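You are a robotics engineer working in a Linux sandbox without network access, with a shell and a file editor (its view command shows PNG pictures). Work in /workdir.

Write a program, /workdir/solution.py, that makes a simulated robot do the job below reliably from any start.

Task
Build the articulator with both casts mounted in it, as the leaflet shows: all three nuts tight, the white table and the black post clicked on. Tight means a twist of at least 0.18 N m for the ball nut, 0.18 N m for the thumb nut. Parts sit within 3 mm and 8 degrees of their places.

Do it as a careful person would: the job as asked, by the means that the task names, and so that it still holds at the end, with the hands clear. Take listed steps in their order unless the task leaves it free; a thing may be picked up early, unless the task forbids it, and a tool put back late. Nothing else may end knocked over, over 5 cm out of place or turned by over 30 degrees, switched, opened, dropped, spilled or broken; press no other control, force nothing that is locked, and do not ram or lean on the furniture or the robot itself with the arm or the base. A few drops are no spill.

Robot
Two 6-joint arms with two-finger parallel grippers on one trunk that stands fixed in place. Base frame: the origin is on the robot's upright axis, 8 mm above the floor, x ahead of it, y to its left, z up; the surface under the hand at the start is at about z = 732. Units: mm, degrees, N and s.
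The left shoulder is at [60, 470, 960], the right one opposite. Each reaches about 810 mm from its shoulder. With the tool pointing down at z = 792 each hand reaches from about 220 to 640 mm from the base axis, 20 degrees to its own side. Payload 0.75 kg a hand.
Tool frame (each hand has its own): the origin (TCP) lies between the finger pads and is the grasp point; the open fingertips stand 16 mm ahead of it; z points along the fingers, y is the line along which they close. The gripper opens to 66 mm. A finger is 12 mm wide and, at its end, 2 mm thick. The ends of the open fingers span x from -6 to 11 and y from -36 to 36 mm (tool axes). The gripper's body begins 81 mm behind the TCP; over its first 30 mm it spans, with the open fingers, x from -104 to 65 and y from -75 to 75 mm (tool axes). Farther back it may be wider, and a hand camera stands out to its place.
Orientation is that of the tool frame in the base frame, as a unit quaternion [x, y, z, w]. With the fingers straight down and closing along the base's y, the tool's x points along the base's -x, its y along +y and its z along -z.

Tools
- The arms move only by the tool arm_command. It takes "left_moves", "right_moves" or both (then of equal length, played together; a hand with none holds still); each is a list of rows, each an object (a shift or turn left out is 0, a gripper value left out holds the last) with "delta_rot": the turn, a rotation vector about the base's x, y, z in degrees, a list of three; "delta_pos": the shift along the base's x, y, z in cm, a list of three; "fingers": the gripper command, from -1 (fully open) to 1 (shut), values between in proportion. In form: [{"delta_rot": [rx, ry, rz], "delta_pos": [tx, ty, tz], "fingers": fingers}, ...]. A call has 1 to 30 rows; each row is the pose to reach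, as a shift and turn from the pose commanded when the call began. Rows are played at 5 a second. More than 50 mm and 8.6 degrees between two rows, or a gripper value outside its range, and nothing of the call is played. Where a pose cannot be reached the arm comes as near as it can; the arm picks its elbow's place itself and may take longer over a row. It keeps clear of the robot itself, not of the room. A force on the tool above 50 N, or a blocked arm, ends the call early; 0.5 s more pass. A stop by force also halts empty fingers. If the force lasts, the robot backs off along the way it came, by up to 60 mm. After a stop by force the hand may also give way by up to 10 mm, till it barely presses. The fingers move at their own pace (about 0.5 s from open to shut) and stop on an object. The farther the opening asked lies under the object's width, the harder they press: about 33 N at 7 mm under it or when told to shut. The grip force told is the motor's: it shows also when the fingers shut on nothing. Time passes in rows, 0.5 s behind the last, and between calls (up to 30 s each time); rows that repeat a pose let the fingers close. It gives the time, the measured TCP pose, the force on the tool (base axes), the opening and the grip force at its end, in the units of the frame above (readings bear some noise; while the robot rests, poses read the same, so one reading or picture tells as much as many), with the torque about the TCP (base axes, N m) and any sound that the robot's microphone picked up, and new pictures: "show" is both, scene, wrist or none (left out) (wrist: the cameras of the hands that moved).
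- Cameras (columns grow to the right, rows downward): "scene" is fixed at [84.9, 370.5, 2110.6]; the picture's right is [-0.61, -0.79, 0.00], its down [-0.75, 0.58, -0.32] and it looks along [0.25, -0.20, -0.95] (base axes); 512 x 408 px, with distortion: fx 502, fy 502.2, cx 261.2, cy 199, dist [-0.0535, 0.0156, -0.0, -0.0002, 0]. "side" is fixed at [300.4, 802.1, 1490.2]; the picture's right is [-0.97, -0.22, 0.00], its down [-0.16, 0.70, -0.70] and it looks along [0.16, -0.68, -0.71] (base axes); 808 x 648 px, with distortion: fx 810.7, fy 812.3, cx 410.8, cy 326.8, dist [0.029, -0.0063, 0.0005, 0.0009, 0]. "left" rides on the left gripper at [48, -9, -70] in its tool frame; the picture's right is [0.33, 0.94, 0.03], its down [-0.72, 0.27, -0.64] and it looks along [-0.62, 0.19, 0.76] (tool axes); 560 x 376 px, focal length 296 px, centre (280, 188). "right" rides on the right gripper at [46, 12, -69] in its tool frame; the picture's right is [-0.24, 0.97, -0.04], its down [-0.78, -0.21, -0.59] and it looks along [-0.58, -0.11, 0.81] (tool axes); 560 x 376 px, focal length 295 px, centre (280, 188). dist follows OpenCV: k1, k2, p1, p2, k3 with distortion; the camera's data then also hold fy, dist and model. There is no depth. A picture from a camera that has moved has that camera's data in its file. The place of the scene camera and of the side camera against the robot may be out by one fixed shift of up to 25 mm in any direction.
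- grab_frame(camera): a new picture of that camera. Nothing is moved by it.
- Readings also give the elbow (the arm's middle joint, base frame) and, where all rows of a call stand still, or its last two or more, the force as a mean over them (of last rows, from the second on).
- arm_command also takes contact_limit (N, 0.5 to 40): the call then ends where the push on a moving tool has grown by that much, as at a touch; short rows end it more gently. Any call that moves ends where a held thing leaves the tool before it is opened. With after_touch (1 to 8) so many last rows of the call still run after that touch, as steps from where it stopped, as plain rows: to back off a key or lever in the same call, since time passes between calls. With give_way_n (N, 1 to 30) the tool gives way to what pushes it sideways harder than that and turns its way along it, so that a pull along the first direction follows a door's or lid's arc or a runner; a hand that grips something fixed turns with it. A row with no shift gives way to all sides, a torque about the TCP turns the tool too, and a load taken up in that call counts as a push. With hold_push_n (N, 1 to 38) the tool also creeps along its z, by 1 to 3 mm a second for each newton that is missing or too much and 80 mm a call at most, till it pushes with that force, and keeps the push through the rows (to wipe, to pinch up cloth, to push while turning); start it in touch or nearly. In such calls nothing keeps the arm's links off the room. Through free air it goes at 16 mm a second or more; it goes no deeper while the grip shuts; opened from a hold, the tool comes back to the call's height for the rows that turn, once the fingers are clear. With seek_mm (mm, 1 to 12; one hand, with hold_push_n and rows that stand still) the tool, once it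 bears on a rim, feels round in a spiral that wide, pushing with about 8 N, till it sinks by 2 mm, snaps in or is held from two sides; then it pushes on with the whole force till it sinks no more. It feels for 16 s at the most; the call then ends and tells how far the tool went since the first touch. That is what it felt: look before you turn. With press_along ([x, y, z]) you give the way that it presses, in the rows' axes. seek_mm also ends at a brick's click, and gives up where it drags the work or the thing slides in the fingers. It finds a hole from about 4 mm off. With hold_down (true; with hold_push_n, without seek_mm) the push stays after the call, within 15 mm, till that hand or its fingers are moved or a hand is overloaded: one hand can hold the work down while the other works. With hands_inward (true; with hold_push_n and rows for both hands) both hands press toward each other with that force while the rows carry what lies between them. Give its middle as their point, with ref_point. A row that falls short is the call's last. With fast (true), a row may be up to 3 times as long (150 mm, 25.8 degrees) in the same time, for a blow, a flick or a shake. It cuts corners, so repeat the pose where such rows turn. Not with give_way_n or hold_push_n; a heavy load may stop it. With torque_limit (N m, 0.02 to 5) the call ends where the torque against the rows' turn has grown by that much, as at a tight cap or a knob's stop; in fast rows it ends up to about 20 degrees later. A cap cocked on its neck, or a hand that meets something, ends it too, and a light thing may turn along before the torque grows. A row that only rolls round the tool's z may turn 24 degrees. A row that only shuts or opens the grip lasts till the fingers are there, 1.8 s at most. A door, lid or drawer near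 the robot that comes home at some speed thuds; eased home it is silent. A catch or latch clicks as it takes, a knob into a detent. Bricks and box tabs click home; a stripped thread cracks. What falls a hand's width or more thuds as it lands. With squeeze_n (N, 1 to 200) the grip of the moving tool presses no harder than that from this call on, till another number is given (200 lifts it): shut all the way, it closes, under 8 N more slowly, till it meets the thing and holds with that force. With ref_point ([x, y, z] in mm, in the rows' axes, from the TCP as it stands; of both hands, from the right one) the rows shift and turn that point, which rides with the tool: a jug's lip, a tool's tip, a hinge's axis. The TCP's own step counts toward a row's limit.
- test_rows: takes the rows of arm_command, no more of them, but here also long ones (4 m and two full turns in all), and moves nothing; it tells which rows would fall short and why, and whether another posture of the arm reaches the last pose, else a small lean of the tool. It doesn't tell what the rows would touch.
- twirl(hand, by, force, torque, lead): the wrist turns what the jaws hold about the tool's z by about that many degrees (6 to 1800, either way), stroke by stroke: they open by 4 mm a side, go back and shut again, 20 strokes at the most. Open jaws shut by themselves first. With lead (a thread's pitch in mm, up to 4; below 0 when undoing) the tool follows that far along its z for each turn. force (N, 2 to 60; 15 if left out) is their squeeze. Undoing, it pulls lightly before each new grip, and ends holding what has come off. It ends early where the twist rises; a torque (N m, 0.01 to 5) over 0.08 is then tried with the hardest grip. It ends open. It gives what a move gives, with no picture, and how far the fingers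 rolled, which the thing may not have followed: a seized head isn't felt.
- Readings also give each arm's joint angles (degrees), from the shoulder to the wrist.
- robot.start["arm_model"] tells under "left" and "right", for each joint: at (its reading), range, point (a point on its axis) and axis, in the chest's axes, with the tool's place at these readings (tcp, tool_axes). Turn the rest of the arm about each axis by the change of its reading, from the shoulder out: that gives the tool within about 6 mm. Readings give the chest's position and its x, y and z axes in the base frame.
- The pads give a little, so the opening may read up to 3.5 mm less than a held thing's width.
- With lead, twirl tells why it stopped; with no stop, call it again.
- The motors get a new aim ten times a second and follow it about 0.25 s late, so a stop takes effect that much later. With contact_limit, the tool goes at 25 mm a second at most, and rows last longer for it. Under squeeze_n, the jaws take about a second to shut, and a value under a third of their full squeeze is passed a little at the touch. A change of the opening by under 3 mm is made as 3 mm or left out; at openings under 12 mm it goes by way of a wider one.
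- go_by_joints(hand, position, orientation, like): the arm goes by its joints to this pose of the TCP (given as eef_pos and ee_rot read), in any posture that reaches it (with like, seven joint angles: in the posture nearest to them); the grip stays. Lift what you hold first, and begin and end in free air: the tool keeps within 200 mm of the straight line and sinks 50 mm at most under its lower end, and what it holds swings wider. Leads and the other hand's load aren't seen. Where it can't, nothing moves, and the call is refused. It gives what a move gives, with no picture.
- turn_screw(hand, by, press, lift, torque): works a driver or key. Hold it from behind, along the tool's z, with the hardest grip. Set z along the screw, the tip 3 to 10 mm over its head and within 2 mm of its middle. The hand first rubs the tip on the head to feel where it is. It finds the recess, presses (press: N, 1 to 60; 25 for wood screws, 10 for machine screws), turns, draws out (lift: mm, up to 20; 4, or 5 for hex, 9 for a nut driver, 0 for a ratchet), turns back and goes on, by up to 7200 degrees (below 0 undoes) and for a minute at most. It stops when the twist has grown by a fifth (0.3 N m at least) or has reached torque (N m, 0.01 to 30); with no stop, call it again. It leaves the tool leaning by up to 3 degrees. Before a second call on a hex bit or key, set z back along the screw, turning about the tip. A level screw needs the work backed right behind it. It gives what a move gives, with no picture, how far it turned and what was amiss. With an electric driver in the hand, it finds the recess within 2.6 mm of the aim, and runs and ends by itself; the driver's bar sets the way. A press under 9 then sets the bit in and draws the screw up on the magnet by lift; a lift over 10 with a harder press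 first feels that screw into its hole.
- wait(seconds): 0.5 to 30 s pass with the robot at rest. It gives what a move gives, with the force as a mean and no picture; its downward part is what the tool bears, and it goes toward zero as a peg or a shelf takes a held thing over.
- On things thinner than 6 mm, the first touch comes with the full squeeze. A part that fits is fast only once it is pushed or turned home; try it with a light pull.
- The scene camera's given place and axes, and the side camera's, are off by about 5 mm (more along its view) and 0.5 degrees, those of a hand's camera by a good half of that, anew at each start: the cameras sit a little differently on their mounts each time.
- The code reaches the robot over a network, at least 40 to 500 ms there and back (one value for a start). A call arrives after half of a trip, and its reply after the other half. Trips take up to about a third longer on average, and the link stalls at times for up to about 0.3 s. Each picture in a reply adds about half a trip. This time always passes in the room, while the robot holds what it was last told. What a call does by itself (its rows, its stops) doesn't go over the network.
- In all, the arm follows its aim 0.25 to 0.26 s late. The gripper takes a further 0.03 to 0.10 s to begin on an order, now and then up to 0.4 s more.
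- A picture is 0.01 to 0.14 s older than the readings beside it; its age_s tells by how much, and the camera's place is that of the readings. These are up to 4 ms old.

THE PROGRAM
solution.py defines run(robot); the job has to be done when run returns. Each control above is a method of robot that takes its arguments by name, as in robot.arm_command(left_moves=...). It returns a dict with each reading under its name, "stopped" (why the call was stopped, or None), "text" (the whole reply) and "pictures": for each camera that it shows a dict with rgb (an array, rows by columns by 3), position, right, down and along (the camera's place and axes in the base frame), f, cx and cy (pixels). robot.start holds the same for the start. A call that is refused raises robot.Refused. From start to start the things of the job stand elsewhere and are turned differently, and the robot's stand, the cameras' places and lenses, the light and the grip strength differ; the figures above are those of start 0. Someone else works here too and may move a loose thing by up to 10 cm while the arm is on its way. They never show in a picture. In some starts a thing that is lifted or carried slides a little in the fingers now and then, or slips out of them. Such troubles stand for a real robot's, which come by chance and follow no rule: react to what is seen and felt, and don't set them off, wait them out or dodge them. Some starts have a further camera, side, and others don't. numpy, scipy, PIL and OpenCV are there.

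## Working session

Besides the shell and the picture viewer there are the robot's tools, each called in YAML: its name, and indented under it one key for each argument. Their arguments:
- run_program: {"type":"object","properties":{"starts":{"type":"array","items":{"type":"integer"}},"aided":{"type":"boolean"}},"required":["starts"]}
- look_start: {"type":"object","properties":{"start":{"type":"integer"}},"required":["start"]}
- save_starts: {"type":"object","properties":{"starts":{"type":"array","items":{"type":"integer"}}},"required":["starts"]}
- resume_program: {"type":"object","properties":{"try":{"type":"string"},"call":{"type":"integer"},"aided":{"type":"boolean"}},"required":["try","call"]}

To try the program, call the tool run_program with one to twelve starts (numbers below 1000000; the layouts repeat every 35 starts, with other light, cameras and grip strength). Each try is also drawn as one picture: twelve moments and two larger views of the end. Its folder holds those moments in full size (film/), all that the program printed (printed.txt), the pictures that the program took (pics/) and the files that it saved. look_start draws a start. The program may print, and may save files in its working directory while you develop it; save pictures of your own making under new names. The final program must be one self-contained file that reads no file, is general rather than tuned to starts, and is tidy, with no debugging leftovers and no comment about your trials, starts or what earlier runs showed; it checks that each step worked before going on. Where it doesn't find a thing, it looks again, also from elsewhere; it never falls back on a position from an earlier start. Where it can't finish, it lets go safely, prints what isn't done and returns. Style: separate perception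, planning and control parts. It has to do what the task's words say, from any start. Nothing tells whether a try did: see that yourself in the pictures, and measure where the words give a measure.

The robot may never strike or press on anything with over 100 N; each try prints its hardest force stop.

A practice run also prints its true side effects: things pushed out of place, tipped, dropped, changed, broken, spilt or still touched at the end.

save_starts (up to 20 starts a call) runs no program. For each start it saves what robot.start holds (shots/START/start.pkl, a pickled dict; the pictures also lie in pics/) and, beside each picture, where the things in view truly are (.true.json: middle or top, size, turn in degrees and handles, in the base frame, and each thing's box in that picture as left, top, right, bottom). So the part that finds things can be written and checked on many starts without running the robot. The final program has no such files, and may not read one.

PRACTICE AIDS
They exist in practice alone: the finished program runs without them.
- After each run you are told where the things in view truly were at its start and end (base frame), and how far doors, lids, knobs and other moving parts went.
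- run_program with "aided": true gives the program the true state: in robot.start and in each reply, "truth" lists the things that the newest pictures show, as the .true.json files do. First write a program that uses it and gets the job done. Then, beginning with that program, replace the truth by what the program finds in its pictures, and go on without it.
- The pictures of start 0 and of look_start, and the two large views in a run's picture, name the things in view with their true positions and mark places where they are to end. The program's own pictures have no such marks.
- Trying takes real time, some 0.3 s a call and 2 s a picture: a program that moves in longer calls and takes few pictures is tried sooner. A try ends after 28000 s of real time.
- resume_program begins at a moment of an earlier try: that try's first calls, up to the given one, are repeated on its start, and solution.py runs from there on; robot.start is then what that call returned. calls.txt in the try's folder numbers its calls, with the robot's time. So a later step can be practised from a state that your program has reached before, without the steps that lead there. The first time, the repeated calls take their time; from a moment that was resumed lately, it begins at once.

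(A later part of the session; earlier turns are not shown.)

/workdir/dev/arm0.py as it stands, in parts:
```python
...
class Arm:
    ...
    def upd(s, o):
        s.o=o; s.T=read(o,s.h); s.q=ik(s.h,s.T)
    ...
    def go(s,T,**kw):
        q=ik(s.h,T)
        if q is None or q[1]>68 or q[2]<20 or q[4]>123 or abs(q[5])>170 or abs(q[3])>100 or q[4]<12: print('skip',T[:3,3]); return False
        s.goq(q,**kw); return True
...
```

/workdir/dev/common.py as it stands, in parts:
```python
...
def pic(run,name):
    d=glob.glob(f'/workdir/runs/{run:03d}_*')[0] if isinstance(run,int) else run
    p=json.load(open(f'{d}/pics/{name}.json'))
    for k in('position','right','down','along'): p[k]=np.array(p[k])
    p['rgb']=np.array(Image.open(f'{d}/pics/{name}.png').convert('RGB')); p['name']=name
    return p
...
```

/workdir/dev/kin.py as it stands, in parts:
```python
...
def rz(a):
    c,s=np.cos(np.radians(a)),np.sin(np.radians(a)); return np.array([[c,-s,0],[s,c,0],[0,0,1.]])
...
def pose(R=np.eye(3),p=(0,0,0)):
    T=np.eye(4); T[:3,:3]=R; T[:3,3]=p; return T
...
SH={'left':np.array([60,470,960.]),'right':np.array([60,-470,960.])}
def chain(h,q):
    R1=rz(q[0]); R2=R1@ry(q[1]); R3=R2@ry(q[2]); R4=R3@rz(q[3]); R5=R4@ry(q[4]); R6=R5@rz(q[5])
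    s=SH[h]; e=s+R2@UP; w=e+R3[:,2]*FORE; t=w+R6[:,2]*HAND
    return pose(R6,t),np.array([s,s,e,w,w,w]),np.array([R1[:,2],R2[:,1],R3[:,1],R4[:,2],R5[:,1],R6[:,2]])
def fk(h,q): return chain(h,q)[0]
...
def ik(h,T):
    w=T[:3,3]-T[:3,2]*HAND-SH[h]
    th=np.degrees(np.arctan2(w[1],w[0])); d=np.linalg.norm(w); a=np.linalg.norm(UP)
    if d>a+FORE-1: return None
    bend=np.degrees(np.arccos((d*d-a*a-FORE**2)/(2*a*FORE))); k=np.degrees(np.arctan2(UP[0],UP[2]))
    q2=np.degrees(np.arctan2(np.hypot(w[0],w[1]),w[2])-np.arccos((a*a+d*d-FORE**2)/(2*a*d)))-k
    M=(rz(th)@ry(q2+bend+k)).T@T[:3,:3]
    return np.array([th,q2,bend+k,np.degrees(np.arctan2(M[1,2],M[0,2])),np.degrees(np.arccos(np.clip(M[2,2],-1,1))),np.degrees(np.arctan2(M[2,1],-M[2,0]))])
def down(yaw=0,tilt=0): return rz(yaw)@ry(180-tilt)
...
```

View /workdir/view/a.png

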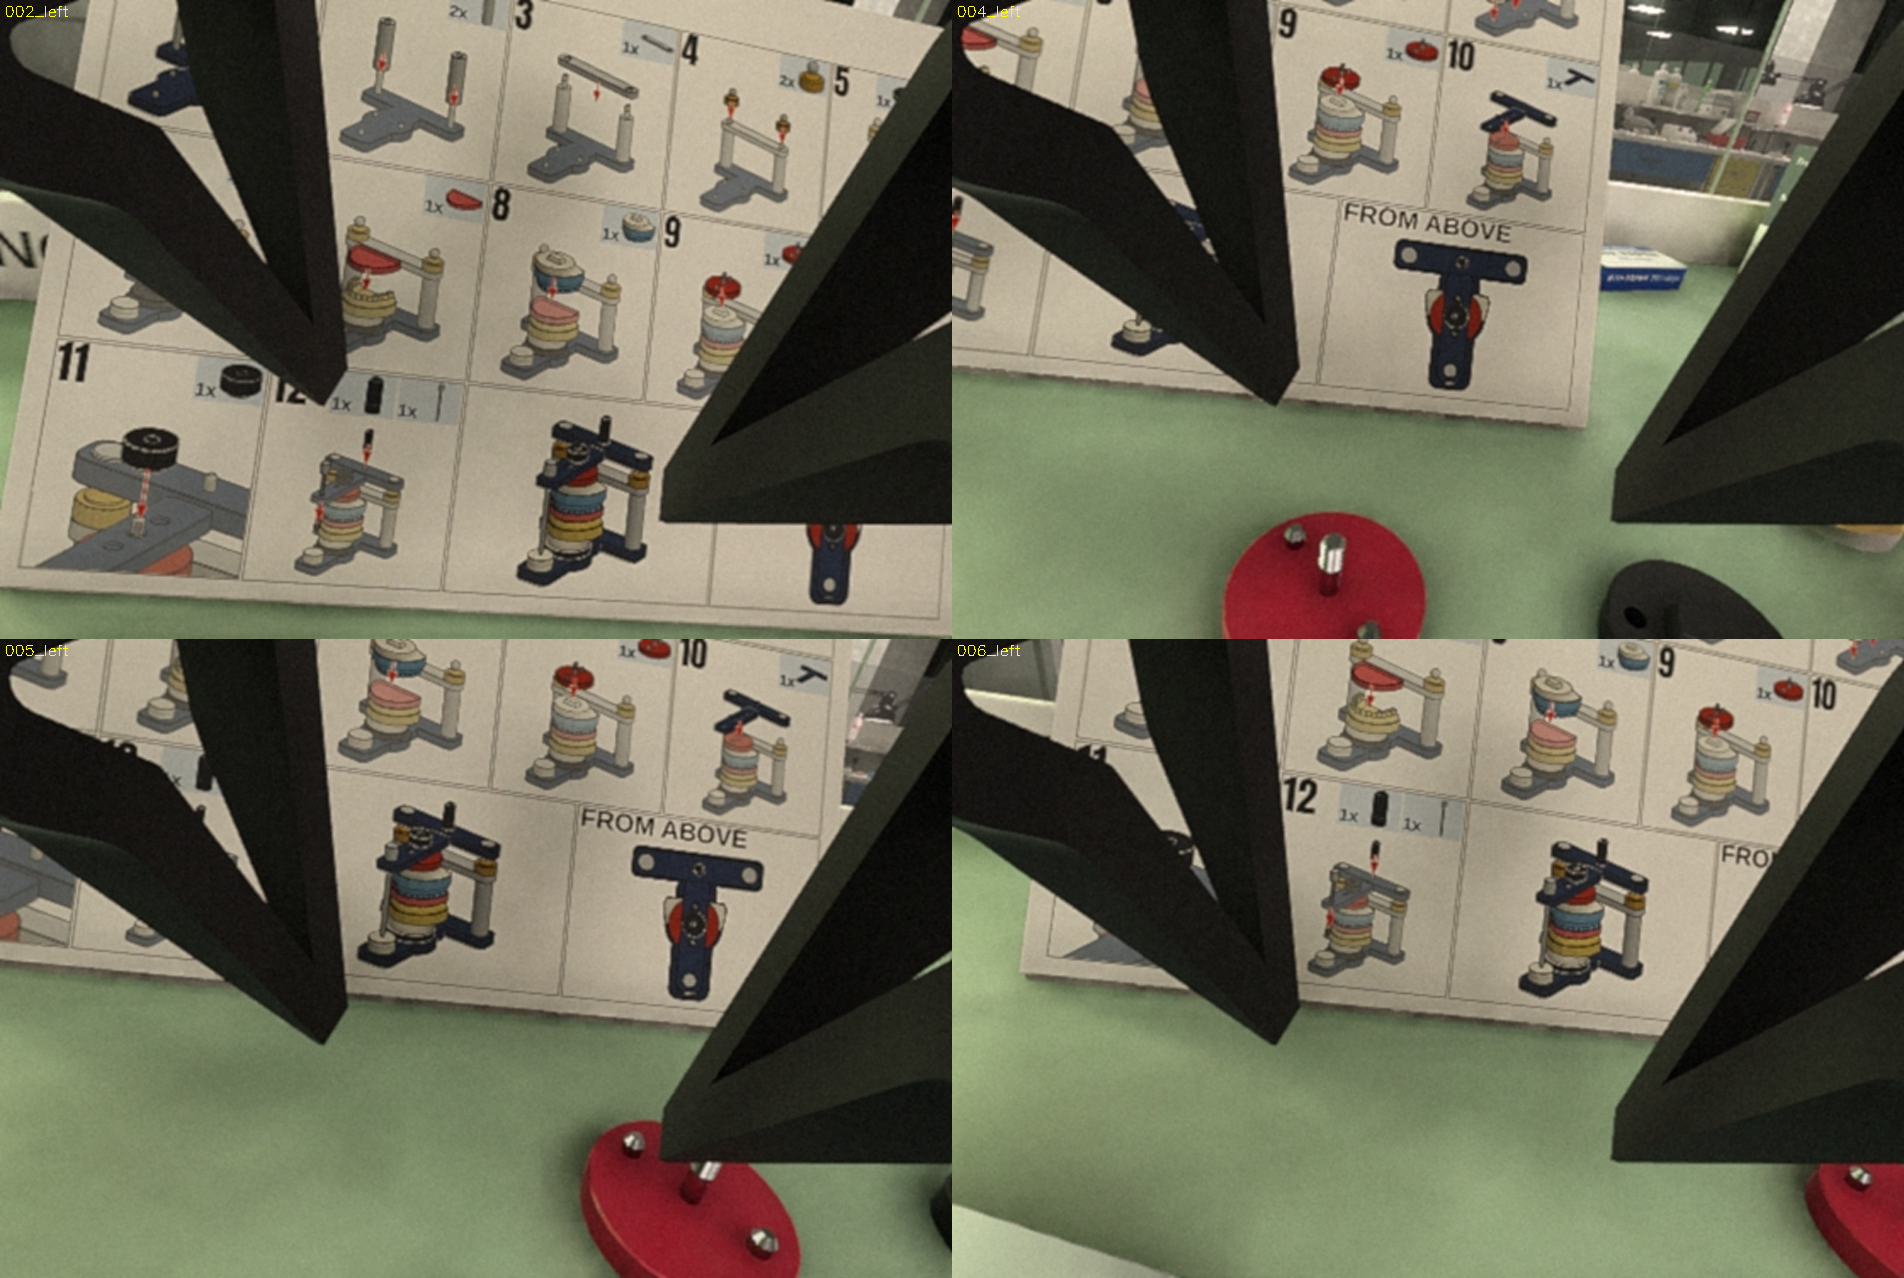

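```bash
cd /workdir/dev && cat > fric2.py <<'EOF'
from common import *
from kin import *
def jq(h,ja):
    q=np.array(ja)[[0,1,3,4,5,6]]
    return q*([-1,1,1,-1,1,-1] if h=='left' else 1)
for st in (0,1,20):
  L=pickle.load(open(f'../runs/006_start{st}/log.pkl','rb'))
  for h in L:
    d=np.array([jq(h,e['ja'])-e['q'] for e in L[h]]); print(st,h,d.mean(0),d.std(0))
L=pickle.load(open(f'../runs/006_start1/log.pkl','rb'))
h='left'
for e in L[h][2:22]+L[h][-45:-30]:
    T=fk(h,e['q']);C=fk(h,e['Q'][-1]); _,P,A=chain(h,e['q'])
    print(len(e['Q']),(e['q']-e['q0']).round(1),e['q']-e['Q'][-1],(T[:3,3]-C[:3,3]).round(1),np.r_[np.cross(A,P[3]-P)[:3]@e['W'][:3]/1000,A[3:]@e['W'][3:]],e['q'].round())
EOF
python3 fric2.py
```

```text
0 left [ 0.    0.02 -0.02 -0.01  0.03  0.05] [0.04 0.05 0.08 0.07 0.08 0.07]
0 right [ 0.    0.02 -0.01  0.01  0.03 -0.05] [0.04 0.05 0.07 0.06 0.08 0.07]
1 left [-0.    0.01 -0.02  0.    0.03  0.04] [0.04 0.05 0.07 0.07 0.08 0.07]
1 right [-0.    0.01 -0.01  0.01  0.02 -0.05] [0.04 0.05 0.07 0.07 0.08 0.06]
20 left [ 0.    0.01 -0.02 -0.01  0.03  0.04] [0.04 0.04 0.07 0.06 0.07 0.08]
20 right [ 0.    0.   -0.    0.02  0.01 -0.05] [0.04 0.05 0.07 0.07 0.08 0.07]
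8 [ -8.1 -24.7  27.2  23.6 -13.9 -69. ] [ 1.31  0.95 -1.12 -2.84  1.67  3.45] [ 0.8  0.5 -0.9] [ 0.23  1.56 -1.36 -0.02  0.2  -0.03] [-28. -14. 133.   0.  42.  28.]
4 [ -1.7   7.3  -8.4 -24.2   8.1   7.5] [ 0.77 -0.87  0.46 -0.45  0.72  0.69] [-1.7  4.2  2.7] [-0.1  -0.98  1.55  0.03 -0.18 -0.04] [-29.  -6. 124. -24.  50.  36.]
9 [ -1.1  42.2 -59.3  11.5  39.3  44.4] [ 0.49  0.41 -0.77 -1.07  1.9  -0.3 ] [-2.3  1.9  1.9] [ 0.17 -1.29  1.39 -0.04 -0.16 -0.02] [-30.  36.  65. -13.  89.  80.]
12 [-11.  -26.2  43.1  16.7 -38.1 -88.9] [ 0.47  1.23 -0.27 -1.32  0.34  1.38] [-0.6  0.5 -7.9] [ 0.38  2.01 -0.91 -0.03  0.16 -0.02] [-41.  10. 108.   4.  51.  -9.]
8 [ 18.6 -25.4  23.9 -22.3  -2.4  80.3] [ 0.7   1.49 -1.6  -1.1   2.56  0.98] [ 0.6 -1.2 -0.1] [-0.37  1.42 -0.95  0.08  0.1   0.02] [-23. -16. 132. -18.  49.  71.]
6 [ 13.1  19.4 -16.4  -1.4  26.9  32.8] [ 0.06 -0.29 -0.27 -0.19  1.74 -0.22] [-4.  -0.2  4.3] [-0.04 -0.95  1.46  0.02 -0.18 -0.02] [-10.   4. 116. -20.  76. 104.]
7 [  1.5   1.9  -5.6   1.   -5.7 -41.6] [ 0.46 -0.21 -0.3  -0.87  2.04  0.68] [-4.5 -0.1  4.1] [-0.16 -1.47  1.1  -0.04  0.21  0.01] [ -8.   5. 110. -19.  70.  63.]
4 [-15.1   0.   -0.6   1.8  -8.8 -15.5] [ 0.81  1.43 -0.17 -1.29  1.9   1.1 ] [-4.3  2.7 -8.2] [ 0.43  1.47  0.85 -0.03  0.2   0.01] [-23.   5. 109. -17.  61.  47.]
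6 [ 19.9  22.2 -24.9  -6.6  15.3  36.3] [ 0.26  0.38 -0.57 -0.6   1.77 -0.28] [-2.8 -0.2  1.3] [-0.31 -1.27  1.36  0.05 -0.18 -0.03] [ -3.  28.  84. -23.  76.  83.]
6 [-5.2  1.8 -6.3  6.9 13.7 26.2] [ 0.44  0.54 -0.86 -0.63  2.09 -0.63] [-2.4  1.6  2.1] [-0.03 -1.14  1.4  -0.05 -0.2  -0.01] [ -9.  30.  78. -17.  90. 110.]
10 [ -9.3 -38.5  57.1 -11.9 -43.9 -61.6] [ 1.04  1.18 -1.18 -0.9   2.18  1.58] [ 1.2  0.5 -0. ] [ 0.09  1.31 -1.05  0.12  0.18  0.09] [-18.  -9. 135. -28.  46.  48.]
7 [-15.   11.9 -21.8   8.6   4.9  19.9] [ 0.84 -0.43 -0.04 -1.43  1.75  0.82] [-2.9  3.   3.2] [ 0.09 -0.87  1.48 -0.06 -0.19 -0.06] [-33.   3. 113. -20.  51.  68.]
6 [ 10.5  -1.9   1.2   9.8   3.8 -34.7] [ 0.28  1.34 -0.91 -1.28  1.11  1.45] [ 0.3 -2.4 -3.9] [-0.2   2.49 -0.76 -0.03 -0.25 -0.03] [-22.   1. 115. -10.  55.  33.]
5 [  5.8   2.4   2.6  -8.1 -12.5  39.1] [ 0.24 -0.72 -0.96 -0.4   2.4   0.3 ] [-1.5 -0.8  8.4] [-0.16 -1.01 -1.2   0.07  0.19  0.04] [-16.   4. 117. -18.  42.  72.]
5 [ 11.7   5.1 -13.5  -3.   35.4  21.6] [ 0.12  0.07 -0.45 -0.15  1.63 -0.26] [-3.   0.1  2.7] [-0.01 -0.92  1.45  0.12 -0.11  0.02] [ -5.   9. 104. -21.  78.  94.]
5 [ -7.   15.  -21.2  -0.8   0.1 -11.2] [ 0.48  0.06 -0.26 -0.48  2.07  0.16] [-4.7  2.7  1.8] [-0.   -1.32  1.02  0.09  0.23  0.03] [-12.  24.  83. -22.  78.  83.]
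3 [ -6.9  -3.2  13.4  -0.7 -13.    1.5] [ 0.63  2.48 -1.72 -0.36  2.79  0.04] [-0.7  2.4 -9.8] [ 0.11  2.25 -1.34  0.09  0.1   0.02] [-19.  20.  96. -23.  65.  84.]
6 [ -7.4  12.1 -26.   13.1   8.8  15.4] [ 0.28  0.69 -1.48 -0.63  2.72 -0.29] [-2.6  1.4  1.2] [ 0.24 -1.34  1.3  -0.08 -0.19 -0.04] [-26.  32.  70. -10.  74.  99.]
8 [ -3.7 -21.   28.7  -2.9 -16.1 -54.2] [ 0.72  2.07 -1.14 -1.42  1.82  1.37] [  0.5   0.7 -10.1] [ 0.28  2.   -1.41  0.01  0.23  0.01] [-30.  12.  99. -12.  57.  45.]
8 [ -8.9 -10.9  22.2  13.1  -0.5 -62.2] [ 0.7   0.55 -0.27 -1.11  0.32  1.55] [ 0.5  0.6 -2. ] [ 0.13  2.3  -0.64 -0.03 -0.09 -0.  ] [-39.   1. 121.   1.  57. -17.]
2 [-0.   0.1 -0.1  0.   0.3  0.3] [-0.1  -0.83  1.22 -0.13 -0.89 -0.27] [-2.1  0.7  1.2] [ 0.44 -1.37  0.24 -0.11  0.01 -0.03] [-56.  34.  68.   1.  78. -55.]
2 [ 0.   0.2 -0.2  0.3  0.5 -0. ] [-0.24 -0.82  1.15  0.05 -0.51 -0.47] [-3.2  1.2  1.4] [ 0.09 -1.85  1.17 -0.1  -0.2  -0.04] [-56.  35.  68.   2.  79. -55.]
2 [ 0.2  0.1 -0.   0.  -0.   0.1] [-0.14 -0.91  1.28 -0.1  -0.7  -0.49] [-2.8  1.2  1.6] [-0.24 -1.15  1.44 -0.08 -0.24 -0.04] [-56.  35.  68.   2.  79. -55.]
2 [ 0.2  0.2 -0.  -0.   0.   0.2] [-0.07 -0.91  1.41 -0.27 -0.83 -0.41] [-2.8  1.4  0.9] [ 0.61 -1.8   0.81 -0.05  0.04 -0.07] [-55.  35.  68.   2.  79. -54.]
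2 [ 0.1  0.2 -0.3  0.4  0.2  0.3] [-0.16 -0.84  1.23 -0.02 -0.73 -0.23] [-2.6  1.   1.2] [-0.59 -1.46  1.23 -0.02 -0.18  0.  ] [-55.  35.  68.   2.  79. -54.]
2 [ 0.2  0.1 -0.2 -0.   0.2  0.1] [-0.13 -0.87  1.19 -0.2  -0.65 -0.31] [-2.9  0.9  1.7] [-0.05 -1.41  0.52 -0.02 -0.07 -0.03] [-55.  35.  67.   2.  79. -54.]
2 [ 0.2  0.   0.   0.  -0.   0.2] [-0.05 -1.02  1.36 -0.34 -0.82 -0.23] [-2.7  1.   2.2] [-0.27 -1.75 -0.   -0.07  0.16 -0.05] [-55.  35.  67.   2.  79. -54.]
2 [ 0.   0.4 -0.5  0.4  0.6  0.4] [-0.19 -0.74  1.02 -0.07 -0.37  0.02] [-3.1  1.1  1.4] [ 0.02 -1.48  0.09 -0.1   0.12 -0.02] [-55.  35.  67.   2.  80. -53.]
2 [ 0.2  0.   0.   0.1 -0.3  0.1] [-0.15 -0.89  1.18 -0.16 -0.86 -0.07] [-2.4  0.2  1.9] [-0.23 -1.56 -0.87 -0.04  0.15 -0.03] [-55.  35.  67.   2.  79. -53.]
2 [ 0.1  0.2  0.   0.3  0.3 -0. ] [-0.23 -0.88  1.34  0.03 -0.7  -0.22] [-3.3  1.1  1.1] [-0.26 -1.05  1.38 -0.08 -0.21 -0.07] [-55.  36.  67.   3.  80. -53.]
2 [ 0.3  0.  -0.1  0.   0.   0.2] [-0.12 -1.01  1.43 -0.11 -0.83 -0.22] [-2.8  1.3  1.7] [-0.22 -1.8   0.51 -0.06  0.   -0.04] [-54.  36.  67.   3.  80. -53.]
2 [ 0.1  0.   0.   0.  -0.1  0.1] [-0.17 -1.15  1.62 -0.26 -1.03 -0.28] [-3.6  0.7  2. ] [-0.39 -1.04  1.17 -0.08 -0.11 -0.05] [-54.  36.  67.   3.  80. -53.]
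2 [ 0.1  0.4 -0.4  0.3  0.5  0.1] [-0.18 -0.88  1.32 -0.15 -0.63 -0.32] [-3.5  1.1  1.1] [-0.11 -1.2   1.52 -0.07 -0.21 -0.04] [-54.  36.  67.   3.  80. -53.]
2 [ 0.2  0.1 -0.2  0.   0.1  0.1] [-0.11 -0.92  1.29 -0.29 -0.73 -0.36] [-3.1  0.8  1.6] [-0.02 -1.33  1.47 -0.08 -0.23 -0.04] [-54.  36.  66.   3.  80. -53.]
2 [ 0.3  0.   0.   0.  -0.1  0.3] [ 0.02 -1.06  1.48 -0.43 -0.93 -0.24] [-2.5  1.2  1.9] [-0.52 -1.35  1.   -0.11 -0.1  -0.04] [-54.  36.  66.   3.  80. -53.]
```

```bash
cd /workdir/dev && cat > fric3.py <<'EOF'
from common import *
from kin import *
def tau(h,e):
    _,P,A=chain(h,e['q']); return np.r_[np.cross(A,P[3]-P)[:3]@e['W'][:3]/1000,A[3:]@e['W'][3:]]
for st in (0,1,20):
  L=pickle.load(open(f'../runs/006_start{st}/log.pkl','rb'))
  for h in L:
    E=L[h][-70:-45]
    t=np.array([tau(h,e) for e in E]); d=np.array([e['q']-e['Q'][-1] for e in E])
    F=[np.polyfit(t[:,j],d[:,j],1) for j in range(6)]
    print(st,h,'deg/Nm',np.array(F)[:,0],'res',np.array([np.std(d[:,j]-np.polyval(F[j],t[:,j])) for j in range(6)]),'range',np.ptp(d,axis=0))
L=pickle.load(open(f'../runs/006_start1/log.pkl','rb'))
for h in L:
  for e in L[h][:16]+L[h][44:52]:
    q=e['q']-tau(h,e)*[0,.6,.5,0,1.5,0]
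    T=fk(h,q);C=fk(h,e['Q'][-1])
    print(len(e['Q']),(T[:3,3]-C[:3,3]).round(1),Rot.from_matrix(T[:3,:3]@C[:3,:3].T).as_rotvec(degrees=True).round(1),Rot.from_matrix(C[:3,:3].T@T[:3,:3]).as_rotvec(degrees=True).round(1),e['q'].round())
EOF
python3 fric3.py
```

```text
0 left deg/Nm [0.34 0.62 0.3  2.38 0.95 4.68] res [0.17 0.28 0.36 0.15 0.27 0.24] range [0.68 2.65 1.65 0.65 1.39 0.96]
0 right deg/Nm [0.41 0.62 0.18 2.95 0.78 5.07] res [0.2  0.38 0.57 0.11 0.38 0.19] range [0.72 3.43 2.7  0.82 1.48 0.87]
1 left deg/Nm [0.14 0.62 0.43 2.66 1.59 5.7 ] res [0.15 0.19 0.25 0.14 0.22 0.24] range [0.49 2.58 1.63 0.83 1.27 1.07]
1 right deg/Nm [0.28 0.61 0.27 2.42 0.83 3.17] res [0.15 0.22 0.21 0.17 0.18 0.24] range [0.55 2.7  1.26 0.72 1.15 0.94]
20 left deg/Nm [0.07 0.59 0.39 3.46 1.13 2.8 ] res [0.17 0.31 0.31 0.15 0.19 0.29] range [0.61 2.69 2.15 0.91 1.29 1.22]
20 right deg/Nm [0.19 0.63 0.22 3.42 0.87 4.16] res [0.17 0.26 0.36 0.13 0.29 0.16] range [0.55 2.99 1.57 0.71 1.49 0.71]
5 [-1.2  0.7 -2.4] [0.2 0.2 0.2] [-0.2  0.2 -0.2] [-38.  16.  88.  -0.  75. -39.]
15 [-2.3  0.6 -1.8] [ 0.5  2.1 -0.5] [ 2.2 -0.  -0.3] [-19.  11. 105. -24.  56.  97.]
8 [-1.5  1.7  0.7] [-0.7  1.5 -0.5] [1.7 0.2 0.1] [-28. -14. 133.   0.  42.  28.]
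4 [1.  2.4 3.3] [-0.3  0.3 -0. ] [ 0.4 -0.1 -0.1] [-29.  -6. 124. -24.  50.  36.]
9 [-0.9  1.1 -1.3] [0.  2.2 0.5] [ 1.9 -0.8 -0.7] [-30.  36.  65. -13.  89.  80.]
12 [-1.3  1.  -1.5] [-0.4  0.9 -0.3] [0.9 0.5 0.1] [-41.  10. 108.   4.  51.  -9.]
8 [-1.1 -0.3  1.8] [-0.3  1.9 -0.4] [ 1.9 -0.1 -0.3] [-23. -16. 132. -18.  49.  71.]
6 [-1.1 -0.7  4.4] [-0.2  1.3 -0.2] [ 1.2 -0.6 -0.1] [-10.   4. 116. -20.  76. 104.]
7 [-0.8 -0.5  1.1] [-0.9  1.4 -0.3] [ 1.7 -0.1 -0. ] [ -8.   5. 110. -19.  70.  63.]
4 [-0.9  1.3 -0.1] [-0.6  1.6 -0.1] [ 1.7  0.2 -0.3] [-23.   5. 109. -17.  61.  47.]
6 [-1.  -0.4 -1.5] [-0.7  1.9  0. ] [ 1.9 -0.4 -0.6] [ -3.  28.  84. -23.  76.  83.]
6 [-0.6  1.3  0.1] [-0.3  2.2  0.6] [ 1.6 -1.4 -1. ] [ -9.  30.  78. -17.  90. 110.]
10 [-0.3  1.3  1.5] [-0.6  1.2 -0.6] [1.4 0.4 0.1] [-18.  -9. 135. -28.  46.  48.]
7 [-0.6  1.2  3.5] [-0.6  1.6  0.1] [ 1.5 -0.6 -0.7] [-33.   3. 113. -20.  51.  68.]
6 [-2.4 -1.5  3.5] [-0.7  0.9 -0.8] [1.3 0.1 0.5] [-22.   1. 115. -10.  55.  33.]
5 [-4.4  0.3  1.1] [-0.2  1.6 -0.4] [ 1.6  0.2 -0.1] [-16.   4. 117. -18.  42.  72.]
6 [-2.   0.7 -1.3] [ 0.4  1.8 -0.8] [ 2.  -0.2  0.1] [-19.  13. 102. -22.  62.  96.]
6 [0.4 0.2 3.3] [-1.1  0.8 -0.4] [ 1.2 -0.7  0.2] [-24.  17.  97. -12.  60.  49.]
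10 [-0.6  2.2 -6. ] [ 0.5  0.1 -0.3] [-0.5  0.1  0.3] [-55.  33.  69.   0.  78. -55.]
2 [-1.3  0.5 -4.5] [ 0.4 -0.2 -0.1] [-0.4 -0.2  0.1] [-55.  33.  68.  -0.  78. -55.]
2 [-1.5 -0.4 -3.1] [-0.   0.   0.3] [ 0.   0.  -0.3] [-54.  33.  68.   0.  78. -54.]
2 [-0.2  2.4 -6. ] [0.4 0.2 0. ] [-0.4  0.2  0. ] [-56.  34.  69.   1.  77. -56.]
2 [-1.2  1.8 -6.3] [ 0.4 -0.4  0.3] [-0.4 -0.4 -0.3] [-55.  34.  69.  -0.  77. -56.]
2 [-2.8  1.  -7.7] [ 0.6  0.2 -0.3] [-0.6  0.2  0.3] [-55.  33.  68.   0.  77. -57.]
16 [-0.7  1.6  4.8] [1.  0.1 0. ] [-1.   0.1 -0. ] [-11. -14. 116.   1.  79. -11.]
13 [-0.3 -2.3  2. ] [ 0.5  0.2 -0. ] [-0.5  0.2  0. ] [38. 16. 89.  1. 75. 38.]
13 [-2.5 -1.1  1.6] [-0.1  2.2  0. ] [-2.1  0.2  0.7] [ 20.  16.  99.  25.  71. -75.]
4 [-0.9 -2.   2.3] [-0.   2.2 -0.7] [-1.8 -0.9  1.2] [ 20.  27.  76.  21.  87. -92.]
13 [-1.4 -2.6 -2. ] [-2.   1.8 -0.8] [-1.7 -2.1  0.4] [  50.   26.   86.  -11.   65. -136.]
22 [-2.4 -1.2 -3.6] [-0.1  0.9  0.8] [-0.4  0.9 -0.7] [46. 38. 63. -2. 69. 22.]
4 [ 0.3 -1.5  0.2] [ 0.6  0.9 -0.4] [-1.   0.2  0.5] [53. 34. 65. -7. 76.  7.]
5 [-0.8  0.4  1.7] [ 0.4  1.1 -0.2] [-1.2  0.1 -0.1] [ 49.  30.  69.  -2.  93. -18.]
9 [-1.7 -3.9 -2.8] [-0.5  1.   0.1] [ 0.1  1.1 -0.1] [ 56.  13. 103. -11.  53.  45.]
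6 [ 0.3 -3.1 -0.6] [ 0.2  0.4 -0.5] [-0.4  0.2  0.4] [61. 47. 47.  3. 94. 30.]
7 [-2.2  0.3 -0.3] [0.1 1.2 0.3] [-1.1  0.6 -0.2] [50. 11. 99. -5. 62. -0.]
3 [-3.7 -2.3 -0.8] [-0.2  1.5  0.3] [-1.3  0.8  0. ] [ 40.  12. 103.   7.  51. -29.]
6 [-4.   0.  -0.9] [0.2 2.1 0.5] [-2.1  0.7  0.1] [ 18.   2. 117.  12.  42. -52.]
3 [-1.5 -0.4  0.9] [0.3 1.7 0.1] [-1.7  0.2  0.5] [  9.   7. 103.  20.  61. -73.]
3 [-4.  -3.4 -2.4] [ 0.3  2.6 -0. ] [-2.4 -0.1  0.9] [ 12.  13. 104.  23.  54. -87.]
4 [-1.1 -3.   2. ] [-0.2  2.1  0.2] [-2.  -0.5  0.6] [  20.    7.  110.   25.   57. -103.]
4 [ 0.1 -1.2  2.1] [0.4 2.  0.1] [-1.9 -0.5  0.2] [ 33.  18.  92.  10.  69. -64.]
10 [-0.9 -2.7 -0.9] [-1.2  2.2 -1.2] [-2.4 -1.3  0.3] [ 59.  34.  69. -22.  80. -87.]
12 [ 0.5 -2.3 -0. ] [-0.3  1.3  0.3] [-1.1  0.7 -0.5] [60. 36. 66. -2. 86. -9.]
10 [-2.5 -1.8 -4.8] [-0.3  0.2  0.6] [ 0.3  0.2 -0.6] [55. 35. 68.  0. 79. 55.]
2 [ 0.1 -1.3 -0.9] [ 0.1  0.3 -0.3] [-0.1  0.3  0.3] [56. 35. 67. -0. 79. 55.]
2 [-2.9 -1.5 -5.4] [-0.6  0.   0.2] [ 0.6 -0.  -0.2] [55. 35. 67.  1. 78. 57.]
2 [-2.   0.2 -0.4] [ 0.2  0.1 -0.2] [-0.1  0.1  0.2] [54. 35. 67. -1. 80. 55.]
2 [-0.5 -3.4 -2.8] [-0.4  0.1 -0.2] [0.4 0.1 0.2] [57. 35. 69. -0. 80. 55.]
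```

```bash
cd /workdir/dev && cat > sfm.py <<'EOF'
from common import *
from kin import *
import scipy.sparse as sp, scipy.sparse.linalg as spl, sys
from scipy.sparse.csgraph import connected_components
def camT(p):
    R=Rot.from_matrix(np.array([p['right'],p['down'],p['along']]).T).as_matrix(); return pose(R,p['position'])
def skew(v):
    S=np.zeros(v.shape[:-1]+(3,3)); S[...,0,1]=-v[...,2];S[...,0,2]=v[...,1];S[...,1,2]=-v[...,0]; return S-np.swapaxes(S,-1,-2)
def sfm(V):
    sift=cv2.SIFT_create(1500,contrastThreshold=.015)
    masks={}
    for h in set(v['h'] for v in V):
        g=np.percentile([cv2.cvtColor(v['rgb'],cv2.COLOR_RGB2GRAY) for v in V if v['h']==h],70,axis=0)
        masks[h]=cv2.erode((g>75).astype(np.uint8),np.ones((17,17)))
    for v in V:
        k,d=sift.detectAndCompute(cv2.cvtColor(v['rgb'],cv2.COLOR_RGB2GRAY),masks[v['h']])
        v['x']=(np.array([a.pt for a in k])+.25-[v['cx'],v['cy']])/v['f']; v['d']=np.sqrt(d/d.sum(1,keepdims=True)); v['T0']=camT(v); v['sz']=np.array([a.size for a in k])
    off=np.cumsum([0]+[len(v['x']) for v in V]); ed=[]
    for i,a in enumerate(V):
        for j,b in enumerate(V[:i]):
            if a['T0'][:3,2]@b['T0'][:3,2]<.72: continue
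            S=a['d']@b['d'].T; m=S.argmax(1); s=-np.partition(-S,1,axis=1)[:,:2]
            ok=np.nonzero(((1-s[:,0])<.6*(1-s[:,1]))&(S.argmax(0)[m]==np.arange(len(m))))[0]
            if len(ok)<18: continue
            E,inl=cv2.findEssentialMat(a['x'][ok],b['x'][m[ok]],np.eye(3),cv2.RANSAC,.999,1/300)
            if E is None or inl.sum()<16 or inl.mean()<.55: continue
            ok=ok[inl[:,0]>0]; ed+=list(zip(off[i]+ok,off[j]+m[ok]))
    ed=np.array(ed); n,lab=connected_components(sp.coo_matrix((np.ones(len(ed)),ed.T),(off[-1],)*2),directed=False)
    X=np.concatenate([v['x'] for v in V]); SZ=np.concatenate([v['sz'] for v in V]); C=np.repeat(np.arange(len(V)),np.diff(off)); T=np.array([v['T0'] for v in V]); T0=T.copy()
    P=[];obs=[]; order=np.argsort(lab); 
    for g in np.split(order,np.nonzero(np.diff(lab[order]))[0]+1):
        if len(g)<3 or len(set(C[g]))<len(g): continue
        d=np.einsum('nij,nj->ni',T[C[g],:3,:3],np.c_[X[g],np.ones(len(g))]); d/=np.linalg.norm(d,axis=1)[:,None]
        A=np.eye(3)-d[:,:,None]*d[:,None]; p=np.linalg.solve(A.sum(0)+1e-9*np.eye(3),np.einsum('nij,nj->i',A,T[C[g],:3,3]))
        r=p-T[C[g],:3,3]; z=(r*d).sum(1)
        if z.min()<60 or z.max()>3000 or (z/np.linalg.norm(r,axis=1)).min()<.99: continue
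        obs+=[(k,len(P)) for k in g]; P.append(p)
    P=np.array(P); k,pi=np.array(obs).T; ci=C[k]; x=X[k]; sg=np.maximum(1,SZ[k]/4)
    for it,c in enumerate([20,10,5,3,2,1,1,1,.7,.7,.5,.5,.5,.5,.5,.5]):
        R=T[ci,:3,:3]; q=np.einsum('nji,nj->ni',R,P[pi]-T[ci,:3,3]); q[:,2]=np.maximum(q[:,2],10); r=(q[:,:2]/q[:,2:]-x)*300
        D=np.zeros((len(q),2,3)); D[:,0,0]=D[:,1,1]=300/q[:,2]; D[:,:,2]=-300*q[:,:2]/q[:,2:]**2
        w=1/np.sqrt(1+(r**2).sum(1)/(c*sg)**2)/sg
        Jp=D@np.swapaxes(R,1,2)*w[:,None,None]; Jc=np.concatenate([-Jp,D@skew(q)*w[:,None,None]],2); rw=r*w[:,None]
        A=sp.bsr_matrix((Jc,ci,np.arange(len(q)+1)),shape=(2*len(q),6*len(V))).tocsr(); B=sp.bsr_matrix((Jp,pi,np.arange(len(q)+1)),shape=(2*len(q),3*len(P))).tocsr()
        Hp=np.zeros((len(P),3,3)); np.add.at(Hp,pi,np.swapaxes(Jp,1,2)@Jp); Hi=sp.bsr_matrix((np.linalg.inv(Hp+1e-4*np.eye(3)),np.arange(len(P)),np.arange(len(P)+1))).tocsr()
        pw=np.tile([.003]*3+[10]*3,len(V)); pr=np.c_[T[:,:3,3]-T0[:,:3,3],Rot.from_matrix(np.swapaxes(T0[:,:3,:3],1,2)@T[:,:3,:3]).as_rotvec()].ravel()
        W=A.T@B; gp=B.T@rw.ravel(); S=(A.T@A-W@Hi@W.T).toarray()+np.diag(pw)
        dc=-np.linalg.solve(S,A.T@rw.ravel()-W@(Hi@gp)+pw*pr); P-=(Hi@(gp+W.T@dc)).reshape(-1,3); dc=dc.reshape(-1,6)
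        T[:,:3,3]+=dc[:,:3]; T[:,:3,:3]=T[:,:3,:3]@Rot.from_rotvec(dc[:,3:]).as_matrix()
    e=np.linalg.norm(r,axis=1); print('pts',len(P),'obs',len(e),'median',np.median(e))
    for i,v in enumerate(V): v['T']=T[i]; v['n']=int(((ci==i)&(e<1)).sum()); del v['d'],v['x']
    return P
if __name__=='__main__':
  for st in sys.argv[2:]:
    d=f'../runs/{sys.argv[1]}_start{st}'
    L=pickle.load(open(d+'/log.pkl','rb'))
    V=[dict(e['pic'],h=h,q=e['q'],q0=e['q0'],W=e['W'],qc=e['Q'][-1]) for h in L for e in L[h] if 'pic' in e]
    P=sfm(V); pickle.dump((V,P),open(d+'/sfm.pkl','wb'))
    for v in V[::6]: print(v['h'],v['n'],v['T'][:3,3]-v['T0'][:3,3],Rot.from_matrix(v['T'][:3,:3]@v['T0'][:3,:3].T).as_rotvec(degrees=True),v['q'].round())
EOF
time python3 sfm.py 006 0 1 20
```

```text
pts 2833 obs 17083 median 0.33694197095135964
left 211 [-1.49 -3.64 -0.75] [-0.41  2.   -0.04] [-19.  11. 106. -24.  55.  98.]
left 92 [ 1.37 -5.15 -0.38] [0.   1.91 0.28] [-10.   3. 116. -20.  75. 104.]
left 170 [-0.89 -1.08 -0.33] [0.08 1.48 0.34] [-33.   3. 114. -20.  51.  68.]
left 83 [-0.92 -0.99  2.98] [0.48 1.76 0.32] [-26.  32.  71. -10.  73. 100.]
left 164 [ 0.75 -6.27 -0.79] [-0.11  1.94  0.17] [ -5.   5. 110. -20.  78.  98.]
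left 190 [-0.67 -3.53  0.84] [0.05 1.63 0.33] [-20.   7. 110. -21.  64.  78.]
left 263 [-0.93 -4.56  1.5 ] [-0.09  1.45  0.43] [-23.  15. 104. -13.  53.  55.]
left 0 [0. 0. 0.] [0. 0. 0.] [-31.  18.  88.  -3.  81.  99.]
right 104 [-1.35 -2.63  0.93] [ 0.   -0.04  0.09] [46. 37. 64. -2. 68. 22.]
right 197 [-0.37  3.85  0.57] [ 0.03 -0.56 -0.39] [ 40.  12. 103.   7.  52. -29.]
right 6 [-0.84  2.58  0.35] [-0.52  0.34 -0.26] [49. 24. 78.  9. 71. 70.]
right 94 [ 0.25  1.58 -1.04] [ 0.33 -0.05  0.13] [ 46.  28.  75.   5.  77. -42.]
right 155 [ 0.63 11.25  0.27] [ 0.6  -1.14 -0.35] [ 13.  -6. 121.  22.  65. -83.]
right 138 [-1.16  7.1   1.08] [ 0.64 -0.78 -0.44] [ 28.  21.  94.  25.  73. -74.]
right 102 [-3.32  7.62  4.41] [ 0.65 -0.94 -0.02] [ 20.  25.  82.  16.  68. -94.]
pts 2903 obs 17659 median 0.3478078293184603
left 222 [ 2.57 -4.83  0.42] [0.76 0.08 1.33] [-19.  11. 105. -24.  56.  97.]
left 64 [ 3.73 -3.76  2.29] [ 1.65 -0.26  1.19] [-10.   4. 116. -20.  76. 104.]
left 239 [ 2.16 -2.5  -1.02] [ 0.51 -0.1   1.28] [-33.   3. 113. -20.  51.  68.]
left 68 [ 2.24 -5.55  1.08] [ 0.64 -0.49  1.15] [-26.  32.  70. -10.  74.  99.]
left 120 [ 5.   -5.55  1.49] [1.61 0.09 0.98] [ -5.   6. 109. -20.  78.  99.]
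left 178 [ 2.41 -4.11 -0.2 ] [ 1.06 -0.21  1.25] [-20.   7. 109. -21.  65.  78.]
left 118 [ 2.37 -4.8   0.31] [ 0.57 -0.31  1.05] [-23.  15. 104. -13.  53.  55.]
left 46 [ 2.87 -4.01  1.27] [ 0.84 -1.    1.09] [-31.  19.  87.  -3.  81.  99.]
right 232 [-0.64  1.52  0.55] [-1.23 -1.62  2.49] [46. 38. 63. -2. 69. 22.]
right 243 [-2.15  3.56  1.29] [-1.27 -1.81  2.69] [ 40.  12. 103.   7.  51. -29.]
right 91 [-2.09  0.87 -2.52] [-0.52 -1.92  2.5 ] [50. 24. 78.  9. 71. 70.]
right 61 [-1.33  3.96  2.  ] [-0.73 -1.6   2.7 ] [ 47.  28.  75.   5.  76. -42.]
right 198 [-5.12  4.67 -0.48] [-1.21 -1.62  2.5 ] [ 13.  -7. 121.  22.  65. -82.]
right 196 [-3.43  3.1   0.63] [-0.45 -1.74  2.43] [ 28.  21.  94.  25.  72. -74.]
right 223 [-5.03  1.32  1.19] [-1.17 -1.49  2.73] [ 20.  25.  82.  16.  67. -94.]
pts 3387 obs 20995 median 0.3335387513209551
left 248 [-4.2  -6.8  -2.06] [ 0.95  0.22 -0.51] [-19.  11. 106. -24.  55.  98.]
left 87 [ -2.51 -10.53  -1.93] [ 0.97 -0.04 -0.42] [-10.   4. 116. -20.  75. 104.]
left 178 [-2.05 -5.42 -1.75] [ 0.44 -0.09 -0.1 ] [-33.   3. 114. -20.  51.  68.]
left 127 [-5.08 -4.4  -2.85] [ 0.69  0.21 -0.39] [-26.  32.  71. -10.  73. 100.]
left 178 [ -2.97 -10.45  -3.42] [ 1.28  0.26 -0.81] [ -4.   5. 109. -20.  78.  98.]
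left 196 [-3.61 -7.18 -1.68] [ 0.78 -0.13 -0.26] [-21.   7. 109. -21.  64.  78.]
left 291 [-4.02 -8.13 -0.06] [ 0.71  0.2  -0.86] [-23.  15. 104. -13.  53.  55.]
left 49 [-1.41 -5.86 -1.49] [ 0.56 -0.02 -0.28] [-31.  19.  87.  -3.  81.  99.]
right 99 [-2.51  5.83  5.27] [ 2.52  2.61 -2.16] [47. 37. 63. -2. 69. 22.]
right 252 [-2.32 10.04  4.69] [ 2.21  1.96 -3.22] [ 39.  12. 103.   7.  52. -29.]
right 6 [ 4.53  3.57 -4.26] [ 1.58  1.72 -1.71] [50. 24. 78.  9. 71. 70.]
right 169 [-1.1   4.39  2.19] [ 2.28  2.12 -2.08] [ 47.  28.  75.   5.  77. -42.]
right 252 [ 5.29 13.87  3.04] [ 2.3   0.85 -2.91] [ 14.  -7. 120.  22.  65. -82.]
right 246 [3.1  7.74 4.46] [ 1.96  1.71 -2.99] [ 28.  20.  93.  25.  73. -74.]
right 203 [0.18 6.52 1.13] [ 2.81  1.33 -2.2 ] [ 20.  25.  82.  16.  68. -94.]
real	1m57.605s
user	3m37.857s
sys	0m1.075s
```

```bash
cd /workdir/dev && cat > cal.py <<'EOF'
from common import *
from kin import *
from scipy.optimize import least_squares
def tau(h,e):
    _,P,A=chain(h,e['q']); return np.r_[np.cross(A,P[3]-P)[:3]@e['W'][:3]/1000,A[3:]@e['W'][3:]]
def grav(h,q):
    T,P,A=chain(h,q)
    M=[(.8,(P[1]+P[2])/2,2),(.75,(P[2]+P[3])/2,3),(.85,P[3]+T[:3,2]*95-T[:3,0]*5,6)]
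    g=np.zeros(6)
    for m,c,n in M: g[:n]+=(np.cross(A,c-P)@[0,0,-9.81*m/1000])[:n]
    return g
def se(v): return pose(Rot.from_rotvec(v[3:6],degrees=True).as_matrix(),v[:3])
for st in (0,1,20):
    V,P=pickle.load(open(f'../runs/006_start{st}/sfm.pkl','rb'))
    for h in('left','right'):
        W=[v for v in V if v['h']==h and v['n']>70]
        X0=np.array([np.linalg.inv(fk(h,v['q']))@v['T0'] for v in W]); X0=pose(Rot.from_matrix(X0[:,:3,:3]).mean().as_matrix(),X0[:,:3,3].mean(0))
        for v in W: v['q']=ik(h,v['T0']@np.linalg.inv(X0)); v['t']=tau(h,v); v['g']=grav(h,v['q']); v['s']=np.tanh((v['q']-v['q0'])*2)
        S=pose(p=SH[h])
        def res(p,pw):
            out=[]
            for v in W:
                T=S@se(p[:6])@np.linalg.inv(S)@fk(h,v['q']+p[12:18]+p[18:24]*v['g']+p[24:30]*v['s'])@X0@se(p[6:12])
                out+=[*((v['T'][:3,3]-[400,0,1000])*(1+p[30]/100)+[400,0,1000]-T[:3,3]),*(5*Rot.from_matrix(v['T'][:3,:3]@T[:3,:3].T).as_rotvec(degrees=True))]
            return np.r_[out,p*pw]
        for name,g,s,b in (('nobase',.1,1e3,1e3),('off',1e3,1e3,.1),('grav',.1,1e3,.1),('back',.1,.1,.1)):
            pw=np.r_[[.01]*3,[b]*3,[.1]*3,[1]*3,[.1]*6,[g]*6,[s]*6,.1]
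            r=least_squares(res,np.zeros(31),args=(pw,),loss='soft_l1'); p=r.x
            print(st,h,name,len(W),'rms',r.fun[:-31].reshape(-1,6).std(0))
        print('   B',p[:6],'X',p[6:12],'\n   d',p[12:18],'g',p[18:24],'s',p[24:30],p[30].round(2))
EOF
time python3 cal.py
```

```text
0 left nobase 40 rms [0.57 0.45 0.69 0.55 0.59 0.66]
0 left off 40 rms [0.56 0.48 0.47 0.31 0.4  0.75]
0 left grav 40 rms [0.55 0.5  0.46 0.28 0.28 0.73]
0 left back 40 rms [0.52 0.48 0.44 0.28 0.28 0.74]
   B [ 10.04  -0.49 -11.66  -0.86  -0.82  -0.27] X [-1.22  0.23 -3.61 -0.38 -0.08 -0.06] 
   d [-0.27 -0.6   0.19  0.59  2.56 -1.95] g [-0.    0.04 -0.    0.79  0.    0.45] s [-0.02 -0.04 -0.04 -0.   -0.02 -0.04] 1.79
0 right nobase 33 rms [0.46 0.55 1.65 0.73 0.86 0.55]
0 right off 33 rms [0.36 0.35 0.36 0.25 0.37 0.46]
0 right grav 33 rms [0.37 0.35 0.33 0.24 0.38 0.46]
0 right back 33 rms [0.35 0.31 0.32 0.23 0.37 0.39]
   B [-2.86 -0.9  -0.43 -0.65 -1.08 -0.24] X [-2.94 -2.06  1.84 -0.03 -0.14 -0.09] 
   d [-0.24 -0.17  0.54  1.45  0.03 -0.83] g [ 0.    0.   -0.1  -0.02  0.16  3.02] s [-0.02 -0.03 -0.03 -0.02 -0.02 -0.06] 2.91
1 left nobase 34 rms [0.43 0.38 0.44 0.35 0.4  0.47]
1 left off 34 rms [0.41 0.36 0.36 0.32 0.32 0.48]
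1 left grav 34 rms [0.4  0.35 0.35 0.32 0.32 0.47]
1 left back 34 rms [0.31 0.31 0.34 0.29 0.3  0.35]
   B [ 7.5   1.87  2.98  0.39 -0.04 -0.49] X [ 1.01 -1.69  0.12  0.19  0.07 -0.  ] 
   d [-0.49 -0.38  0.15  0.38 -1.05 -2.07] g [-0.   -0.01  0.19 -0.05 -0.23 -2.05] s [-0.02 -0.04 -0.05 -0.03 -0.05 -0.08] 0.75
1 right nobase 37 rms [0.49 0.61 0.47 0.35 0.42 0.57]
1 right off 37 rms [0.49 0.6  0.38 0.35 0.39 0.57]
1 right grav 37 rms [0.49 0.6  0.36 0.34 0.36 0.58]
1 right back 37 rms [0.42 0.44 0.34 0.31 0.29 0.43]
   B [-8.06  6.86 -1.8   0.43 -0.42 -0.26] X [ 1.65  1.14 -0.03  0.08  0.01 -0.05] 
   d [-0.26  0.3   0.11 -1.54 -0.25 -2.68] g [-0.    0.01 -0.04  0.36  0.14  3.57] s [-0.06 -0.03 -0.04 -0.04 -0.04 -0.12] 0.67
20 left nobase 43 rms [0.99 0.97 1.07 1.08 0.62 1.15]
20 left off 43 rms [0.95 0.84 0.73 0.75 0.71 1.15]
20 left grav 43 rms [0.95 0.84 0.75 0.67 0.6  1.13]
20 left back 43 rms [0.73 0.65 0.73 0.6  0.6  0.98]
   B [-7.58 -9.17 -2.1  -0.28  1.24  0.36] X [ 0.69  0.67 -5.14 -0.05 -0.08 -0.07] 
   d [ 0.36 -0.54 -0.93  1.46 -0.21  0.66] g [-0.    0.01  0.31  0.61  0.02 -7.46] s [-0.08 -0.1  -0.15 -0.07 -0.1  -0.16] 2.89
20 right nobase 36 rms [0.87 1.15 0.5  0.62 0.56 1.28]
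20 right off 36 rms [0.84 1.17 0.51 0.6  0.6  1.26]
20 right grav 36 rms [0.85 1.16 0.48 0.51 0.54 1.28]
20 right back 36 rms [0.73 0.77 0.42 0.5  0.49 0.94]
   B [ 7.15 -4.67  0.21 -0.17  0.42  0.03] X [ 1.45  1.35 -7.63 -0.01 -0.16 -0.14] 
   d [ 0.03  0.05  0.37  3.32 -0.56  1.57] g [ 0.    0.01 -0.16  0.89  0.52  3.1 ] s [-0.11 -0.07 -0.1  -0.05 -0.07 -0.24] 3.5
real	0m35.739s
user	0m35.662s
sys	0m0.134s
```

```bash
cd /workdir/dev && cat > ../solution.py <<'EOF'
import sys; sys.path.insert(0,'/workdir/dev')
from arm0 import *
def run(robot):
    np.set_printoptions(precision=2,suppress=True,linewidth=200,sign=' ',floatmode='fixed')
    L, R = Arm(robot, 'left'), Arm(robot, 'right')
    R.go(pose(down(),[330,-520,1000]))
    L.go(pose(down(-50),[350,80,950]))
    L.go(pose(down(-50),[350,80,900]))
    u=rz(-53.4)
    def rep(tag,o):
        L.upd(o); _,P,A=chain('left',L.q); F=np.array(o.get('left_mean force',o['left_ft_force']))
        print(tag,(u.T@(L.T[:3,3]-[350,80,900])).round(1),L.q,np.r_[np.cross(A,P[3]-P)[:3]@F/1000,A[3:]@o['left_torque']],o['time_s'])
    def step(tag,d,n=1,hold=3,**kw):
        d=u@np.array(d)/10
        rep(tag,robot.arm_command(left_moves=[dict(delta_pos=(d*min(k+1,n)/n).tolist()) for k in range(n+hold)],**kw))
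    for k in range(5): step('zero',[0,0,0])
    for k in range(8): step('tiny',[0,0,.02*(-1)**k])
    for k in range(8): step('z-.3',[0,0,-.3])
    for k in range(6): step('z-2 ',[0,0,-2])
    for k in range(6): step('z-2s',[0,0,-2],10)
    for k in range(8): step('t+.3',[0,.3,0])
    for k in range(8): step('t-.3',[0,-.3,0])
    for k in range(8): step('r+.5',[.5,0,0])
    for k in range(10): step('r-.5',[-.5,0,0])
    print('end'+' '*3000)
EOF
```

```text
(no output)
```

run_program:
  starts: [1]

```text
start 1: the program ran to its end; ended at 135 s after 70 calls; force stops 0; side effects: none; picture: runs/007_start1/film.png
truly, at the start (base frame, mm): articulator frame middle [367.0, -30.0, 779.0], turned 100.0 degrees; column middle [542.0, 260.0, 763.0], turned -34.0 degrees; column middle [373.0, 332.0, 763.0], turned 28.0 degrees; cross bar middle [624.0, 126.0, 752.0], turned -108.0 degrees; black mounting plate middle [327.0, -159.0, 739.0], turned -138.0 degrees; yellow mounted cast middle [537.0, -10.0, 749.0], turned -7.0 degrees; wax bite middle [326.0, -252.0, 751.0], turned -113.0 degrees; blue mounted cast middle [370.0, -408.0, 752.0], turned 148.0 degrees; red mounting plate middle [457.0, -162.0, 745.0], turned -162.0 degrees; upper arm middle [517.0, 168.0, 757.0], turned -19.0 degrees; incisal pin middle [394.0, 109.0, 793.0], turned -95.0 degrees; ball nut middle [681.0, 228.0, 744.0], turned 68.0 degrees; ball nut middle [439.0, 300.0, 744.0], turned 114.0 degrees; pin table middle [413.0, 190.0, 747.0], turned 178.0 degrees; thumb nut middle [606.0, -100.0, 738.0], turned 1.0 degrees; prop post middle [591.0, -48.0, 738.0], turned -12.0 degrees
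truly, at the end (base frame, mm): articulator frame middle [367.0, -30.0, 779.0], turned 100.0 degrees; column middle [542.0, 260.0, 763.0], turned -34.0 degrees; column middle [373.0, 332.0, 763.0], turned 28.0 degrees; cross bar middle [624.0, 126.0, 752.0], turned -108.0 degrees; black mounting plate middle [327.0, -159.0, 739.0], turned -138.0 degrees; yellow mounted cast middle [537.0, -10.0, 749.0], turned -7.0 degrees; wax bite middle [326.0, -252.0, 751.0], turned -113.0 degrees; blue mounted cast middle [370.0, -408.0, 752.0], turned 148.0 degrees; red mounting plate middle [457.0, -162.0, 745.0], turned -162.0 degrees; upper arm middle [517.0, 168.0, 757.0], turned -19.0 degrees; incisal pin middle [394.0, 109.0, 793.0], turned -95.0 degrees; ball nut middle [681.0, 228.0, 744.0], turned 68.0 degrees; ball nut middle [439.0, 300.0, 744.0], turned 114.0 degrees; pin table middle [413.0, 190.0, 747.0], turned 178.0 degrees; thumb nut middle [606.0, -100.0, 738.0], turned 1.0 degrees; prop post middle [591.0, -48.0, 738.0], turned -12.0 degrees
```

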